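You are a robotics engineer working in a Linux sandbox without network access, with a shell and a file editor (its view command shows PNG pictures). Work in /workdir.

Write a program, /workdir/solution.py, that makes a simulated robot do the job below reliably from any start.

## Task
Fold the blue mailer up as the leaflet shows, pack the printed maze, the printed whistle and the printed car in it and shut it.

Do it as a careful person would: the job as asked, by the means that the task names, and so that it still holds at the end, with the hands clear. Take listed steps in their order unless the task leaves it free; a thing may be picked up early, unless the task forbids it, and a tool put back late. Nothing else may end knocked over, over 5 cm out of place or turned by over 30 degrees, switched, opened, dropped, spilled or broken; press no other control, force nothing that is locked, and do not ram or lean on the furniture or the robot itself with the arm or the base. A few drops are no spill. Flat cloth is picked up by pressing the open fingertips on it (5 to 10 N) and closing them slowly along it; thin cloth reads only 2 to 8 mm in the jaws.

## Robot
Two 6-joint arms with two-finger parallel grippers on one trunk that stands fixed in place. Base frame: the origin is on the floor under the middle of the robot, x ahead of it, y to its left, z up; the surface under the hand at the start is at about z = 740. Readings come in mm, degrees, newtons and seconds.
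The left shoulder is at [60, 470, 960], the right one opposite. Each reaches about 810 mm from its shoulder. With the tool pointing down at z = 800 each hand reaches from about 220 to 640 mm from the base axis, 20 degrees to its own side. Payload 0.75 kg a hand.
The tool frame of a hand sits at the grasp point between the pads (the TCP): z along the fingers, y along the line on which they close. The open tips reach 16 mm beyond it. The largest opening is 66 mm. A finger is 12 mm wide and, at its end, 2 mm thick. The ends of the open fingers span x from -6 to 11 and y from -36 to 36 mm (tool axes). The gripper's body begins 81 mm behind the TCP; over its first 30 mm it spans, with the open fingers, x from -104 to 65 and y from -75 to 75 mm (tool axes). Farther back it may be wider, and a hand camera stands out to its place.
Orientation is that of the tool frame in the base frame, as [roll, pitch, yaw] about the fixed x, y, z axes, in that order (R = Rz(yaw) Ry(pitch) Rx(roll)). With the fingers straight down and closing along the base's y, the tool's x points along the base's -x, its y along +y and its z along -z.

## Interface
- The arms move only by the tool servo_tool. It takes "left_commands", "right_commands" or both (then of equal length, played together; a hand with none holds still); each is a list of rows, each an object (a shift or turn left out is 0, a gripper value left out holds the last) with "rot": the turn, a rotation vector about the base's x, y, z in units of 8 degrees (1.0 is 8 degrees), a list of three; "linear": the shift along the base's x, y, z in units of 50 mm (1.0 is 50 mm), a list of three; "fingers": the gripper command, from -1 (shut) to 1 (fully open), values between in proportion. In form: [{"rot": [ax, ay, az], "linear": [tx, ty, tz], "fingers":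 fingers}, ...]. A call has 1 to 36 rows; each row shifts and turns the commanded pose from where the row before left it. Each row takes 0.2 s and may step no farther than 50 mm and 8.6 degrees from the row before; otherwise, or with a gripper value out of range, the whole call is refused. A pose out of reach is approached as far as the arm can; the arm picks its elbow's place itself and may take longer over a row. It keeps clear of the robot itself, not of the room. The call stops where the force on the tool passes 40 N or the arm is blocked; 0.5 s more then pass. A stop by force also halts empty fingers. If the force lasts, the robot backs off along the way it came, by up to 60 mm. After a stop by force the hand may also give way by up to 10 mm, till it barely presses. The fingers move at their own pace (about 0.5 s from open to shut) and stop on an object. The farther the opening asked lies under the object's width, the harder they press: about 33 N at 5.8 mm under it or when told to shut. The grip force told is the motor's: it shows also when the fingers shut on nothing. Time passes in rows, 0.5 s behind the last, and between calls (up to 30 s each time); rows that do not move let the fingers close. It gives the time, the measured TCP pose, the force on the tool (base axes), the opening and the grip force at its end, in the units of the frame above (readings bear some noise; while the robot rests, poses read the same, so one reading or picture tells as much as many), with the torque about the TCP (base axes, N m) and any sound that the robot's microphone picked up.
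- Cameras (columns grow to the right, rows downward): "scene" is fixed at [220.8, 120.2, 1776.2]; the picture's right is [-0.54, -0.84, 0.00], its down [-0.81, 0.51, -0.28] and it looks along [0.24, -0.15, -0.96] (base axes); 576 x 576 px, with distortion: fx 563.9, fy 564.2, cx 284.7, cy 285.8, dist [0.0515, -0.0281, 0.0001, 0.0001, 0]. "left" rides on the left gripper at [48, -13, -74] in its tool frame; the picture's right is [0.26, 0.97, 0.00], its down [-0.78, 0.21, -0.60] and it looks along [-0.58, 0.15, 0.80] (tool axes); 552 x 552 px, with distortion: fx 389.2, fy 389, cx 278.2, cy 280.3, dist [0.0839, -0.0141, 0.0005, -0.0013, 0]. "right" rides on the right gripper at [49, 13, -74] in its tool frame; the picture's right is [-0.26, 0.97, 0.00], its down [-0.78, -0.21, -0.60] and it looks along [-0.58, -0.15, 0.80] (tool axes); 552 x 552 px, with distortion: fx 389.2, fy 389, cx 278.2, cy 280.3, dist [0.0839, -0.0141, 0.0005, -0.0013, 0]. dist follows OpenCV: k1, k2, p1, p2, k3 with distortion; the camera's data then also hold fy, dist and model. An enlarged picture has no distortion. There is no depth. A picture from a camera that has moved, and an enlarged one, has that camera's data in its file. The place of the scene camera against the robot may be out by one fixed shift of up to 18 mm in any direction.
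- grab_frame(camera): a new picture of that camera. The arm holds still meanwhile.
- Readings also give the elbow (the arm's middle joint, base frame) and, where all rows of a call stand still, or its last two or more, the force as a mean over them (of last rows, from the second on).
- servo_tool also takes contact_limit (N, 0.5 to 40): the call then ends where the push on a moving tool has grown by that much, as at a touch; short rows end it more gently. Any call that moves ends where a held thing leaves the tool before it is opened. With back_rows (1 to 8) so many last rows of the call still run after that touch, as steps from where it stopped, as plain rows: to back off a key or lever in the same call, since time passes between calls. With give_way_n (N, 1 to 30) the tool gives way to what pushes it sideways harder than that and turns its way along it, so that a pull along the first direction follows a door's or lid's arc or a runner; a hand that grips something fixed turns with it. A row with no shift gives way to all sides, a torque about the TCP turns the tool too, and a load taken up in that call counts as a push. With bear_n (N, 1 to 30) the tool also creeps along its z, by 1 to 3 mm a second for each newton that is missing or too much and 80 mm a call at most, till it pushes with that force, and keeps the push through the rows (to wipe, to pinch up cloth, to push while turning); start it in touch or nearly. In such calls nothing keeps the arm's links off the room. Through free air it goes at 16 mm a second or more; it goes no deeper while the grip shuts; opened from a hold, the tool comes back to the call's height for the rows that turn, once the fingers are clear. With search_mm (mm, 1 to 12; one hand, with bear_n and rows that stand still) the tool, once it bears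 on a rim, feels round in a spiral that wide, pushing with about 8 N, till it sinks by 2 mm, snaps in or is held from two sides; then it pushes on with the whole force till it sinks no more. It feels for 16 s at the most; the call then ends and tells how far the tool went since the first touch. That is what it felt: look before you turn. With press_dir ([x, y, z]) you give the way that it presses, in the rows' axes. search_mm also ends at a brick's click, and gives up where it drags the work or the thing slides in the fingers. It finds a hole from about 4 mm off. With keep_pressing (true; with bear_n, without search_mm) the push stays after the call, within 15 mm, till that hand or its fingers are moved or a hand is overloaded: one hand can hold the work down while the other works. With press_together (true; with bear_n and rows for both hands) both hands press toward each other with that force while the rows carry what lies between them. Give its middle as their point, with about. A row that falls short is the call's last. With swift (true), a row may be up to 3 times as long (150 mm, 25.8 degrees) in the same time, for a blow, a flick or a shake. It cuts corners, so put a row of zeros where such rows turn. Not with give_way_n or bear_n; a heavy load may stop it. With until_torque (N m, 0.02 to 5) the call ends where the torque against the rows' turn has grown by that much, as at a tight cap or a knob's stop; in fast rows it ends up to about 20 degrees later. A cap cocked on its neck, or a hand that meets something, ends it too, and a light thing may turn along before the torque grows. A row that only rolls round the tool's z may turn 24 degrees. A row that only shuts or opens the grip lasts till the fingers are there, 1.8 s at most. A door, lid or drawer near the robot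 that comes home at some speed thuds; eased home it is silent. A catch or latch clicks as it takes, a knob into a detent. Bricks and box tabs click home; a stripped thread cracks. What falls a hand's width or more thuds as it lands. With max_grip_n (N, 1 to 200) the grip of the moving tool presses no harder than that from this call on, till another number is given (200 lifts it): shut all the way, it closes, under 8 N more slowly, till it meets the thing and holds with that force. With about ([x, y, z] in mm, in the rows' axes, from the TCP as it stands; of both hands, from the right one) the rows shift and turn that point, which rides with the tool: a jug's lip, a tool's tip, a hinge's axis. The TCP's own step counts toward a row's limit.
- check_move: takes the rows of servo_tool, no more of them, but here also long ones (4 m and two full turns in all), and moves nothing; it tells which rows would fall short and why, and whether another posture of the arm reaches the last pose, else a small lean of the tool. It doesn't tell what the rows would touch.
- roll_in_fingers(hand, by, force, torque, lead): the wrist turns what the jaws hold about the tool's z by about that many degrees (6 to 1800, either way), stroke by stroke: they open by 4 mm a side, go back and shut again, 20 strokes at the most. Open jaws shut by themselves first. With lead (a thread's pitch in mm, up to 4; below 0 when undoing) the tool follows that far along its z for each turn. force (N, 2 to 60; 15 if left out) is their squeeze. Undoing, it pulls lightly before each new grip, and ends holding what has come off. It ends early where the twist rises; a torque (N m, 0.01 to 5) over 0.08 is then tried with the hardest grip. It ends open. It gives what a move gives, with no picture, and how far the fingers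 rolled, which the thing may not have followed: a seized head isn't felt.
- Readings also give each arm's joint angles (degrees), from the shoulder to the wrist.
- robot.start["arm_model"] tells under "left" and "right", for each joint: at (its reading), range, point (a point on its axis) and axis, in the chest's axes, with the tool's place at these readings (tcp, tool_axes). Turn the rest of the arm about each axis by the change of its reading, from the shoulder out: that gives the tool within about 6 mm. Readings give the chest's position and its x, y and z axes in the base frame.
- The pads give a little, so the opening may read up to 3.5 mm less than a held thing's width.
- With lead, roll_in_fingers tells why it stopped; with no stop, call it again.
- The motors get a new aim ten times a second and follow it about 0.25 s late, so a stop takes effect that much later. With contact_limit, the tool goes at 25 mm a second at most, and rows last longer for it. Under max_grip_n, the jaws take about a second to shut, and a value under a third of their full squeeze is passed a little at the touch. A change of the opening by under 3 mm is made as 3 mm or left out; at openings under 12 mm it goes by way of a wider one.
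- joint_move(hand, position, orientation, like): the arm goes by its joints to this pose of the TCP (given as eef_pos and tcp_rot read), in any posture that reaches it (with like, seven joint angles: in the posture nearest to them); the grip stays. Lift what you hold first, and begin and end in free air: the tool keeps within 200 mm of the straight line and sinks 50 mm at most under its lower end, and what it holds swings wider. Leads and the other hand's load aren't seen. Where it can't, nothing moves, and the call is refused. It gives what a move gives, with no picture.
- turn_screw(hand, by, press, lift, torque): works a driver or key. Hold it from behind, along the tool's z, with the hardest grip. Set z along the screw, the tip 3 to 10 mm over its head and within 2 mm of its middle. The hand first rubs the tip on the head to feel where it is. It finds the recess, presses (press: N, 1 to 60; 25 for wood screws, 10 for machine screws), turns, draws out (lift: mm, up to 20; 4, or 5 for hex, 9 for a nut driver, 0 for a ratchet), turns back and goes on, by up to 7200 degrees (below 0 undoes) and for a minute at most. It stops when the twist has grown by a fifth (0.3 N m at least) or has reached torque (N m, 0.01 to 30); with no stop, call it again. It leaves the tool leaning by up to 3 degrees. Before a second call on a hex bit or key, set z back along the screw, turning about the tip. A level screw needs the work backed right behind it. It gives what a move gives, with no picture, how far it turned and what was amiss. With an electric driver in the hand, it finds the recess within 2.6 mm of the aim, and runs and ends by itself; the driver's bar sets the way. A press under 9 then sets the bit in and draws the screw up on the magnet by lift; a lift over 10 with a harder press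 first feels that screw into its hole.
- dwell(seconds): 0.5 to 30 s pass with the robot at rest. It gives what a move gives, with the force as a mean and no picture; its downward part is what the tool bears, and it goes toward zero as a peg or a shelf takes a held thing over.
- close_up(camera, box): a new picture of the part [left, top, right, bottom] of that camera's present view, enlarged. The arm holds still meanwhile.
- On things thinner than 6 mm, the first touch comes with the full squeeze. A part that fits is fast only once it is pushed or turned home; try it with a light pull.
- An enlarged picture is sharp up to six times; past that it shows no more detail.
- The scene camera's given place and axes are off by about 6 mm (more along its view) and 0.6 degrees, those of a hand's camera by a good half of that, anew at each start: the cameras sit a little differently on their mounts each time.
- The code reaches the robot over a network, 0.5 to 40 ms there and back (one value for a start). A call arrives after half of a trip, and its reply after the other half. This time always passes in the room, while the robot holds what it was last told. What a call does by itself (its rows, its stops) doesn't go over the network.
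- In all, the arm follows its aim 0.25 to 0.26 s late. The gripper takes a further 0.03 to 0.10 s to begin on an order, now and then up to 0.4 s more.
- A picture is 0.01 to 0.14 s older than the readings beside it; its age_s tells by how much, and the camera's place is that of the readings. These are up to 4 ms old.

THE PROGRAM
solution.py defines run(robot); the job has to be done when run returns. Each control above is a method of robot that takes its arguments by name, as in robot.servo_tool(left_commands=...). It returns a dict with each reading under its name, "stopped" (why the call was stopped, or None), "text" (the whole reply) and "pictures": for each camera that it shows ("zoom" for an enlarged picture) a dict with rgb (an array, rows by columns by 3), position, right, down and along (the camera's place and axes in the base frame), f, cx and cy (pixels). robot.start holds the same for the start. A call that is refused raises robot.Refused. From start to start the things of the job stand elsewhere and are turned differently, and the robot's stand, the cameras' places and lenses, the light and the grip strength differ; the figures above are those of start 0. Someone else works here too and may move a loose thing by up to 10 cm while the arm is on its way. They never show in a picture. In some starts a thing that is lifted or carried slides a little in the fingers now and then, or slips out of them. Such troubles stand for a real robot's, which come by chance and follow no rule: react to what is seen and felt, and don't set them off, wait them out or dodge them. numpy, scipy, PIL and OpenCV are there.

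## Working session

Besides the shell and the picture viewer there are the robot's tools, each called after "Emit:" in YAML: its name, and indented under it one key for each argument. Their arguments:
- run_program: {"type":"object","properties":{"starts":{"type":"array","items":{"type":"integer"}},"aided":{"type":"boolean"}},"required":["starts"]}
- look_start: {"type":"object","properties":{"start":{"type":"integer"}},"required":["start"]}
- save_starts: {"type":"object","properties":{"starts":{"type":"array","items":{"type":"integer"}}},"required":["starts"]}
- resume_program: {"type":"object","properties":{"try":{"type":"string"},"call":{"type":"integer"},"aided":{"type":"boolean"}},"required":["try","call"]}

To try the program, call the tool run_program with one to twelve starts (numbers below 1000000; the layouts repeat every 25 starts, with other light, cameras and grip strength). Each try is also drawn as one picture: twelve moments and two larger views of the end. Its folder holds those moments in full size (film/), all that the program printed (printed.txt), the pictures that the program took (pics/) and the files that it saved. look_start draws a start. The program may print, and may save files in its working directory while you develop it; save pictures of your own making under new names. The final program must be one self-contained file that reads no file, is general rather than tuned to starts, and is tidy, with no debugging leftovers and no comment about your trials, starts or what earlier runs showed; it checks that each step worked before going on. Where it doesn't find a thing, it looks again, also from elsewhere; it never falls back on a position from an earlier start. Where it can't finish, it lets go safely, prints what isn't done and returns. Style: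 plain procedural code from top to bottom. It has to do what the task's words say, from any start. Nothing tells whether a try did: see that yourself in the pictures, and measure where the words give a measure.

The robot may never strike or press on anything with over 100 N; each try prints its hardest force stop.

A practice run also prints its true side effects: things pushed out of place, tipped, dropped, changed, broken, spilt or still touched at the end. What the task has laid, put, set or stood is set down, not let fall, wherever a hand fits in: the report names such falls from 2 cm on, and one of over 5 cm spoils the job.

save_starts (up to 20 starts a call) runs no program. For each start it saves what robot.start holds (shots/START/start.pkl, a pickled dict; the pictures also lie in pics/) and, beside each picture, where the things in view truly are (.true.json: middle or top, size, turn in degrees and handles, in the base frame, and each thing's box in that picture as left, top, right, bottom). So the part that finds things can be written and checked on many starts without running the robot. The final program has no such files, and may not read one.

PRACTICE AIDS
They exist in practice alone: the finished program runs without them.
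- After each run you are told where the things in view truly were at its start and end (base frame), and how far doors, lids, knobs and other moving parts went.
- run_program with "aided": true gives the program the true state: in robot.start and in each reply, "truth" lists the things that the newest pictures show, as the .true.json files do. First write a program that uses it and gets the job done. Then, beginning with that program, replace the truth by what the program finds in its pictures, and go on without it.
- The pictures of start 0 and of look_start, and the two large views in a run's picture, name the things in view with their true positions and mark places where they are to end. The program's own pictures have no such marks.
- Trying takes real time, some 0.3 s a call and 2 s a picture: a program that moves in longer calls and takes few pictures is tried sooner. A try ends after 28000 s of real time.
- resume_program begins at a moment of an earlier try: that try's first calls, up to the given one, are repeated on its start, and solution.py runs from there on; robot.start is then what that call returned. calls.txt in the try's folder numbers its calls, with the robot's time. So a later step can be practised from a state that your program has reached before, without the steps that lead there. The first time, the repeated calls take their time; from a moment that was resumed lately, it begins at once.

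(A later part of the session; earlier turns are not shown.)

```bash
cd /workdir; wc -l src/*; ls
```

```text
  228 src/1_model.py
  323 src/2_motion.py
  384 src/3_vision.py
  495 src/4_fold.py
  204 src/5_toys.py
  180 src/6_main.py
   91 src/harness.py
 1905 total
__pycache__
arm.py
b.sh
cal_3.pkl
cal_6.pkl
cal_zero.pkl
coll.py
dev.py
exp
head.py
kin.py
lib0.py
mk.sh
model.py
o.sh
pics
res.sh
runs
shots
solution.py
src
start0
tools
view
```

```bash
cd /workdir; cat src/4_fold.py
```

```text
# ---------------------------------------------------------------- holding and sliding the mailer

# Where a hand presses the mailer on the table: place, leaning, jaws, force. The open ones straddle the front wall.
HOLDS = {
    'lid': ((190, 68, CARD), (36, 5, 90), 0, 20),
    'floor': ((-28, 45, CARD), (28, 0, 90), 0, 18),
    'inner wall': ((0, 205, CARD), (15, 0, 180), 0, 15),
    'mid floor': ((0, 22, CARD), (32, 5, -20), 0, 23),
    'outer wall': ((30, 150, CARD), (30, 0, 180), 0, 24),
    'tray': ((-62, 45, CARD), (8, -5, 102), OPEN, 24),
    'under tuck': ((-74, 20, CARD), (8, -1, 90), OPEN, 22),
    'wall top': ((-10, 90, HEIGHT + 4), (55, 0, 180), 0, 14),
}
MOST_FORCE = 33  # the reading includes the joints' friction, and the robot stops at 40
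LID_JAWS = 44


def in_base(hand, direction):
    """A direction in a hand's own box coordinates, in the base frame."""
    return S.box[:3, :3] @ np.multiply(direction, [1, SIDE[hand], 1])


def touching(tips, width):
    """The pose raised so that the lowest corner of the fingertips is at the height their middle had."""
    return up(tips, 5.5 * abs(tips[2, 0]) + (width / 2 + 1) * abs(tips[2, 1]))


def settle(hand, direction):
    """Take the place where the hand came to rest along a direction as its goal; return how far short that is."""
    short = np.clip(held_back(hand, direction), -5, 16)
    S.goal[hand] = shift(-short * direction) @ S.goal[hand]
    return short


def bear_down(hand, tips, force):
    go(hand, [up(tips, 10)])
    go(hand, [tips], 4)
    stay(hand, push=-10 * Z)
    settle(hand, -Z)
    stay(hand, push=-0.7 * force * Z)
    spare = MOST_FORCE - norm(S.reading[hand + '_ft_force'])
    stay(hand, push=-min(force, 0.7 * force + spare / 1.3) * Z)


def let_go():
    if S.holder:
        hand = S.holder
        retreat(hand)
        park(hand)


def hold(hand, name):
    """Press the mailer down with one hand, and see with the other that it has stayed where it was."""
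    if (S.holder, S.hold) == (hand, name):
        return
    if S.holder == hand:
        retreat(hand)
    let_go()
    park(OTHER[hand])
    place, leaning, width, force = HOLDS[name]
    tips = touching(at(hand, place, leaning), width)
    entry = [up(tips, 80)]
    if name == 'under tuck':
        entry.insert(0, shift(in_base(hand, (-26, 0, 25))) @ entry[0])
    fly(hand, entry[0], width)
    S.holder, S.hold = hand, name
    go(hand, entry)
    bear_down(hand, tips, force)
    before = S.box
    look(OTHER[hand])
    if not is_at(before, 12, 4):
        raise Setback('the mailer has moved')


def is_at(goal, distance=8, angle=2.5):
    return all(np.less(gap(S.box, goal), (distance, angle)))


def drag_way(hand, spots, goal):
    """Fingertip poses that take one of the spots along as the mailer slides to the goal."""
    for out in (20, 35):
        for u, w in spots:
            way = [touching(pose(tilt(hand, out, 0, 180), apply(blend(S.box, goal, share), [u, SIDE[hand] * w, CARD])), 0)
                   for share in np.linspace(0, 1, 9)]
            if all(reachable(hand, up(tips, height), 6) and 252 < tips[0, 3] < 520 for tips in way for height in (0, 60)):
                return way
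    return None


def drag(goal, spots):
    """Slide the mailer toward the goal with a fingertip of each hand pressed on it."""
    let_go()
    for share in (1, 0.5, 0.25):
        ways = {hand: drag_way(hand, spots, blend(S.box, goal, share)) for hand in SIDE}
        if all(ways.values()) and all(a[1, 3] - b[1, 3] > 135 for a, b in zip(ways['left'], ways['right'])):
            break
    else:
        raise Setback('no spots to drag the mailer by')
    for hand, way in ways.items():
        fly(hand, up(way[0], 60), 0)
    pushes = {}
    for hand, way in ways.items():
        bear_down(hand, way[0], 7)
        ways[hand] = straight_way(S.goal[hand], [up(tips, S.goal[hand][2, 3] - tips[2, 3]) for tips in way[1:]], 8)
        pushes[hand] = -7 * Z + 5 * unit(way[-1][:3, 3] - way[0][:3, 3])
    S.box = blend(S.box, goal, share)
    for hand in SIDE:
        S.trail[hand] = [up(S.goal[hand], 60)]
    play(ways, pushes=pushes)
    play({hand: straight_way(S.goal[hand], [up(S.goal[hand], 8), up(S.goal[hand], 60)], 12) for hand in SIDE})
    for hand in SIDE:
        S.trail[hand] = []
    park('left')


def pull(goal):
    """Slide the mailer to the goal by its standing front wall."""
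    let_go()
    park('left')
    start, tips = S.box, S.box @ panel_frame('front') @ pose(axes(U + 0.2 * V, -V), [-WALL_U - HEIGHT + 16, -42, 0])
    fly('right', back(tips, 60), 40)
    go('right', [tips], 10)
    stay('right', 4, jaws=0)
    S.box = goal
    go('right', [blend(start, goal, share) @ inv(start) @ tips for share in np.linspace(0, 1, 7)[1:]], 8)
    stay('right', 3, jaws=40)
    go('right', [back(S.goal['right'], 60)])


def slide(goal):
    if S.angles['front'] > 70:
        pull(goal)
    else:
        on_lid = [(90, 115), (180, 100), (90, 70)] if S.angles['back'] < 5 else []
        drag(goal, on_lid + [(-10, 140), (-10, 200)])
    look('right')


# ---------------------------------------------------------------- the folds
# A crease keeps about 0.6 of the angle that it is bent to, so each fold goes well past its aim and waits there.

def pry(hand, hinge, outward, length, leaning, top, force):
    """Tip a flap up off the table by pushing a fingertip on its cut edge; the other hand leans against the push."""
    outward, root = in_base(hand, outward), at(hand, hinge, leaning)

    def edge(radius, angle=0, height=0):
        return finger_at(shift(radius * (cos(angle) * outward + sin(angle) * Z) + height * Z) @ root, outward)

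    def toward_hinge(tips):
        return force * unit(root[:3, 3] - finger_at(tips, -outward)[:3, 3])

    fly(hand, edge(length + 8, 0, 45), OPEN)
    go(hand, [edge(length + 7, 0, 8)], 12)
    go(hand, [edge(length + 7)], 3)
    stay(hand, push=-5 * Z)
    root, length = up(root, settle(hand, -Z)), length - 2
    holder, weight = S.holder, S.push[S.holder]
    play({hand: straight_way(S.goal[hand], [edge(length)] * 3, 2), holder: [S.goal[holder]]},
         pushes={hand: lambda tips: -force * outward * np.clip(1 - gap(tips, edge(length))[0] / 8, 0, 0.7) - Z,
                 holder: weight + 0.55 * force * outward})
    rising = np.r_[sweep(0, 4, 0.6), sweep(4, top, 5.5)]  # slowly at first, until the tip has slid up to the edge
    go(hand, [edge(length, angle) for angle in rising], 9, push=toward_hinge)
    dwell(6)
    play({hand: [edge(length + 3, top)], holder: [S.goal[holder]]}, pushes={holder: weight})
    go(hand, [edge(length + 17, top), edge(length + 30, top, 30)], 8)


def pry_wing():
    hold('left', 'lid')
    pry('right', (195, WING_W, 0), V, 56.5, (8, 0, 180), 42, 10)
    S.angles['right wing'] = 17


def behind_lid(angle, w, radius=130, slope=25, offset=0):
    """The open right hand from the side, its lower finger on the outer face of the back wall and lid."""
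    def along(a):
        return cos(a) * U + sin(a) * Z

    rolled = min(angle, 92)
    z = cos(slope) * V - sin(slope) * Z
    y = unit(along(rolled + 90) - z * (along(rolled + 90) @ z))
    x = np.cross(y, z) * -np.sign(np.cross(y, z) @ along(rolled))
    finger = np.array([WALL_U, -w, CARD / 2]) + radius * along(angle) + (offset - 2) * along(angle + 90)
    return S.box @ pose(axes(z, x), finger + OPEN / 2 * y)


def lift_lid():
    """Reach under the raised wing and bend the back wall half way up, so that the lid clears the leaflet."""
    hold('left', 'floor')
    fly('right', behind_lid(0, 165, slope=33, offset=50), OPEN)
    go('right', [behind_lid(0, 160, slope=33, offset=10)], 12)
    go('right', [behind_lid(angle, w, slope=slope, offset=offset) for angle, w, slope, offset in (
        (0, 135, 33, 8), (0, 115, 33, 7), (4, 105, 33, 0), (8, 95, 33, -3), (14, 85, 28, -6))], 4)
    go('right', [behind_lid(angle, 75) for angle in sweep(14, 90, 5)], 10)
    dwell(15)
    go('right', [behind_lid(angle, 75) for angle in (75, 60, 45)] + [behind_lid(43, 180)], 12)
    S.angles['back'] = 45


def next_peak(name, first, aim):
    """How far to bend a crease: first at the first go, and then farther by what it has stayed short of the aim."""
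    S.peaks[name] = first if name not in S.peaks else S.peaks[name] + np.clip((aim - S.angles[name]) / 0.9, 0, 6)
    return S.peaks[name]


def fold_back():
    hold('left', 'inner wall')
    start, peak = S.angles['back'] - 8, next_peak('back', 148, 88)

    def place(angle, w=72):
        return behind_lid(angle, w, np.interp(angle, [50, 100], [130, 88]))

    fly('right', up(place(start, 190), 50), OPEN)
    go('right', [place(start, 180), place(start)], 12)
    go('right', [place(angle) for angle in sweep(start, peak, 5)], 12)
    dwell(25)
    go('right', [behind_lid(angle, 74, 88) for angle in sweep(peak, 82, 14)] + [behind_lid(82, 190, 88)], 12)
    S.angles['back'] = 88


def pry_front():
    hold('left', 'mid floor')
    pry('right', (-WALL_U, 22, 0), -U, HEIGHT, (15, 7, 90), 42, 10)
    S.angles['front'] = 15


def before_front(angle, w, yaw, width, steepest, away=0):
    """The right hand astride the front wall, its near finger on the outer face just under the edge."""
    lean = np.interp(angle, [30, 100], [10, steepest])
    along, inward = -cos(angle) * U + sin(angle) * Z, sin(angle) * U + cos(angle) * Z
    overlap = -sin(lean + 6) * U + cos(lean + 6) * Z if angle < 84 - lean else along
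    finger = np.array([-WALL_U - away, w, CARD / 2]) + HEIGHT * along - CARD / 2 * inward - 14 * overlap
    tips = pose(turn(-lean * V) @ tilt('right', 0, 0, yaw), [finger[0], -w, max(finger[2], 6)])
    return S.box @ finger_at(tips, -U, width)


def bend_front(peak, seconds, rest, **grip):
    start = S.angles['front']
    fly('right', up(before_front(start, away=12, **grip), 55), grip['width'])
    go('right', [before_front(start, away=12, **grip)], 10)
    for first, last in ((start, (start + peak) / 2), ((start + peak) / 2, peak)):
        inward = in_base('right', (sin((first + last) / 2), 0, cos((first + last) / 2)))
        go('right', [before_front(angle, **grip) for angle in sweep(first, last, 5)], 6, push=2.5 * inward)
    if peak > 135:
        stay('right', push=-10 * Z)  # the ears now lie on the side walls and have to give
    dwell(seconds)
    go('right', [before_front(angle, **grip) for angle in sweep(peak, rest - 11, 6)], 8)
    go('right', [up(before_front(rest - 13, **grip), 55)], 12)
    S.angles['front'] = rest


def lift_front():
    hold('left', 'mid floor')
    bend_front(90, 1, 43, w=52, yaw=90, width=OPEN, steepest=15)


def fold_front():
    hold('left', 'outer wall')
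    bend_front(next_peak('front', 150, 89), 25, 88, w=20, yaw=109, width=40, steepest=25)


def fold_ear(hand, end):
    """Sweep an ear in with the shut fingers, low down so that its wall is not tipped back."""
    hold(OTHER[hand], 'outer wall' if hand == 'right' else 'tray')
    name, e = f'{hand} {end} ear', 1 if end == 'back' else -1

    def place(angle, height, away=0):
        if end == 'back':
            leaning = (50, np.interp(angle, [20, 130], [-10, 10]), np.interp(angle, [100, 135], [20, 0]))
        else:
            leaning = (50, np.interp(angle, [110, 150], [10, 3]), 160)
        along, outward = np.array([-e * sin(angle), cos(angle), 0]), np.array([e * cos(angle), sin(angle), 0])
        return at(hand, np.array([e * WALL_U, EAR_W, height]) + 43 * along + (5 + away) * outward, leaning)

    start, peak = S.angles[name] - 6, min(next_peak(name, 148, 88), 156)
    fly(hand, up(back(place(start, 19, 12), 70), 10), 0)
    go(hand, [place(start, 19, 12)], 12)
    go(hand, [place(angle, np.interp(angle, [60, 148], [19, 17])) for angle in sweep(start, peak, 11)], 6)
    dwell(15)
    go(hand, [place(angle, 17) for angle in sweep(peak, 82, 16)], 8)
    go(hand, [back(place(82, 19, 3), 90)])
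    S.angles[name] = 88


def straighten(end):
    """Nudge the front or back wall upright again; folding its ears leaves it leaning out."""
    hold('right', 'tray')
    if end == 'back':
        start, finish = (at('left', (u, 118, 125), (75, -10, 110)) for u in (108, 56))
    else:
        start, finish = (at('left', (u, 62, 45), (10, 20, 150)) for u in (-86, -62))
    fly('left', back(start, 50), 0)
    go('left', [start], 12)
    go('left', [finish], 8 if end == 'back' else 4)
    go('left', [blend(finish, start, 0.6), back(blend(finish, start, 0.6), 60)], 12)
    S.angles[end] = 88


def flatten_wing(hand):
    """Bend a lid wing back out of the way of the side wall that has to pass it."""
    hold(OTHER[hand], 'tray')
    name = hand + ' wing'
    peak = S.peaks['flat wing'] = S.peaks.get('flat wing', -21) - 6

    def place(angle, away=0):
        point = apply(panel_frame(name, {name: angle}), [LID_U + 55, SIDE[hand] * (WING_W + 44), 5 + away])
        return at(hand, point * [1, SIDE[hand], 1], (75, 15, 110))

    start = place(S.angles[name], 15)
    fly(hand, back(start, 50), 0)
    go(hand, [start], 12)
    go(hand, [place(angle) for angle in sweep(S.angles[name], peak, 8)], 6)
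    dwell(8)
    go(hand, [place(0, 12), back(place(0, 12), 60)], 10)
    S.angles[name] = 0


def pry_side(hand):
    hold(OTHER[hand], 'tray')
    pry(hand, (-18, WALL_W + 65.2, 0), V, 70.9, (8, 0, 180), 40, 9)
    S.angles[hand + ' inner'] = 17


def lift_side(hand):
    """Slide the lower finger under the raised inner wall to the outer wall, and bend that half way up."""
    hold(OTHER[hand], 'tray')

    def hook(w, z, slope=35):
        return finger_at(at(hand, (-10, WALL_W + w, z), (90 - slope, 0, 180)), -Z)

    def lifting(angle):
        return hook(57 * cos(angle) + 2.5 * sin(angle), CARD / 2 + 57 * sin(angle) - 2.5 * cos(angle),
                    np.interp(angle, [18, 90], [35, 50]))

    fly(hand, hook(170, 45, 45), OPEN)
    go(hand, [hook(155, 12)], 8)
    go(hand, [hook(w, z) for w, z in ((142, 7), (125, 6), (95, 8), (80, 10), (68, 14), (58, 18))], 4)
    for first, last in ((20, 55), (55, 90)):
        inward = in_base(hand, (0, -sin((first + last) / 2), cos((first + last) / 2)))
        go(hand, [lifting(angle) for angle in sweep(first, last, 5)], 6, push=2 * inward)
    dwell(15)
    go(hand, [lifting(angle) for angle in sweep(90, 48, 6)], 8)
    go(hand, [back(lifting(48), 90)])
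    S.angles[hand + ' outer'] = 50


def roll_side(hand):
    """Push the side up and curl its inner wall over the ears with the inner finger, then pinch the double wall."""
    hold(OTHER[hand], 'tray')
    inward = in_base(hand, -V)

    def inner_finger(w, z, out, width=OPEN):
        yaw = -np.interp(w, [0, 70], [0, 19])
        return finger_at(at(hand, (-10, WALL_W + w, z), (out, 0, yaw)), inward, width)

    def curling(angle, radius, offset=0):
        return offset - 3 - radius * sin(angle), 66.7 + radius * cos(angle)

    def astride(angle):
        out, yaw, below = (np.interp(angle, [50, 90], ends) for ends in ([27, 8], [-28, 0], [7, 18]))
        place = (-10, WALL_W + HEIGHT * cos(angle) + 3, HEIGHT * sin(angle) - below)
        return finger_at(at(hand, place, (out, 0, yaw)), -inward, 54)

    if S.angles[hand + ' top'] > 30:  # curled once already: take it between the fingers where it has sprung back to
        start = S.angles[hand + ' outer'] - 7
        fly(hand, back(astride(start), 80), 54)
        go(hand, [astride(start)], 10)
        go(hand, [astride(angle) for angle in sweep(start, 90, 5)], 6)
    else:
        fly(hand, inner_finger(105, 130, 8), OPEN)
        go(hand, [inner_finger(100, 88, 10)], 12)
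        go(hand, [inner_finger(w, z, 12) for w, z in ((78, 86), (50, 92), (25, 100), (0, 104))]
           + [inner_finger(*curling(angle, 38 + angle / 9), 12 - angle / 22) for angle in range(15, 91, 15)], 6)
    S.angles.update({hand + ' outer': 52, hand + ' top': 54, hand + ' inner': 35})  # as it would spring back
    way_out(hand, over_side(hand))
    for angle, width in ((105, 56), (120, 50), (135, 42), (150, 32)):
        go(hand, [inner_finger(*curling(angle, 48, -2), 8, width)], 4, width)
    if any(pinch_side(hand, force) for force in (13, 13, 18, 10)):
        S.angles.update({hand + ' outer': 90, hand + ' top': 82, hand + ' inner': 98})
        seat_tabs(hand)
    else:
        stay(hand, 3, jaws=OPEN, max_grip_n=200)
        go(hand, [over_side(hand)])


def over_side(hand):
    return at(hand, (-10, 90, 127), (0, 0, 0))


def pinch_side(hand, force):
    """Pinch the double wall lightly and draw the hand up: that lifts the tabs over the floor to their slots."""
    def pinching(width, z):
        return at(hand, (-10, 90 - (width - 9) / 2, z), (width / 6, 0, 0))

    go(hand, [pinching(30, 15)], 5, 30)
    go(hand, [pinching(22, 15)] * 3, 5, 0, max_grip_n=force)
    go(hand, [pinching(19, 21), pinching(9, 34)], 2)
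    stay(hand)
    return opening(hand) < 12


def seat_tabs(hand):
    """Slide the pinching fingers down the double wall: that draws the tabs into their slots."""
    way_out(hand, over_side(hand))
    settle(hand, Z)
    stay(hand, 3, jaws=0, max_grip_n=22)
    go(hand, [at(hand, (-10, 90, 17), (1.5, 0, 0))], 3, push=-12 * Z)
    stay(hand, 3, jaws=33, max_grip_n=200)
    go(hand, [over_side(hand)])


def latch_side(hand, pinch_first):
    """Press on the top of a double wall so that its tabs click home."""
    hold(OTHER[hand], 'tray')
    if pinch_first:
        fly(hand, over_side(hand), 33)
        go(hand, [at(hand, (-10, 90, 34), (1.5, 0, 0))], 12)
        seat_tabs(hand)
    tips = touching(at(hand, (-10, 89, HEIGHT + 4), (55, 5, 5)), 0)
    fly(hand, up(tips, 45), 0)
    bear_down(hand, tips, 15)
    retreat(hand)


def fold_tuck():
    """Pinch the tuck flap from the side and roll the hand."""
    hold('left', 'under tuck')

    def grip(angle):
        return S.box @ panel_frame('tuck', {'tuck': angle}) @ pose(axes(V, U), [TUCK_U + 38, -57, 0])

    start, peak = S.angles['tuck'], min(next_peak('tuck', 115, 62), 125)
    fly('right', back(grip(start), 60), 40)
    go('right', [grip(start)], 10)
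    stay('right', 4, jaws=0)
    go('right', [grip(angle) for angle in sweep(start, peak, 6)], 25)
    dwell(3)
    go('right', [grip(angle) for angle in sweep(peak, 0.55 * peak, 6)], 25)
    stay('right', 3, jaws=40)
    go('right', [back(grip(0.55 * peak), 60)])
    S.angles['tuck'] = 0.55 * peak


def fold_wing(hand):
    hold(OTHER[hand], 'under tuck')
    name = hand + ' wing'

    def place(angle, away=0):
        point = apply(panel_frame(name, {name: angle}), [LID_U + 50, SIDE[hand] * (WING_W + 44), -5 - away])
        return at(hand, point * [1, SIDE[hand], 1], (70, np.interp(angle, [0, 160], [10, 25]), 0))

    start, peak = S.angles[name] - 15, min(next_peak(name, 160, 94), 168)
    fly(hand, back(place(start, 5), 70), 0)
    go(hand, [place(start, 5)], 12)
    go(hand, [place(angle) for angle in sweep(start, peak, 8)], 7)
    dwell(15)
    go(hand, [place(angle) for angle in sweep(peak, 85, 12)], 9)
    go(hand, [back(place(85), 70)])
    S.angles[name] = 94


def over_lid(angle, radius, near, finger):
    """The right hand with its near or far finger at an angle and radius from the lid's hinge."""
    hinge = apply(panel_frame('back'), LID_U * U)
    tips = at('right', hinge + radius * np.array([-sin(angle), 0, cos(angle)]), (15, near, 96))
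    return finger_at(tips, in_base('right', finger * U), LID_JAWS)


def close_lid():
    """Take the corner of lid and tuck between the fingers, which keeps the tuck bent, and swing it into the box."""
    hold('left', 'wall top')

    def guiding(angle):
        return over_lid(angle, 107, np.interp(angle, [21, 87], [0, 25]), -1)

    start = S.angles['back'] + S.angles['lid'] - 67
    fly('right', up(guiding(start), 65), LID_JAWS)
    go('right', [up(guiding(start), 30)], 12)
    go('right', [guiding(start)] + [guiding(angle) for angle in sweep(start, 86, 4.5)], 5,
       push=in_base('right', (1, 0, -3)))
    press_lid(71)


def pressing_lid(angle):
    return over_lid(angle - 1.5, np.interp(angle, [70, 80, 90], [72, 84, 88]), np.interp(angle, [70, 90], [24, 5]), 1)


def press_lid(start):
    go('right', [pressing_lid(angle) for angle in sweep(start, 90, 3)], 4, push=-3 * Z)
    stay('right', push=-7 * Z)
    dwell(20)
    go('right', [up(pressing_lid(90), 70)], 8)
    S.angles.update(lid=91, tuck=88)
```

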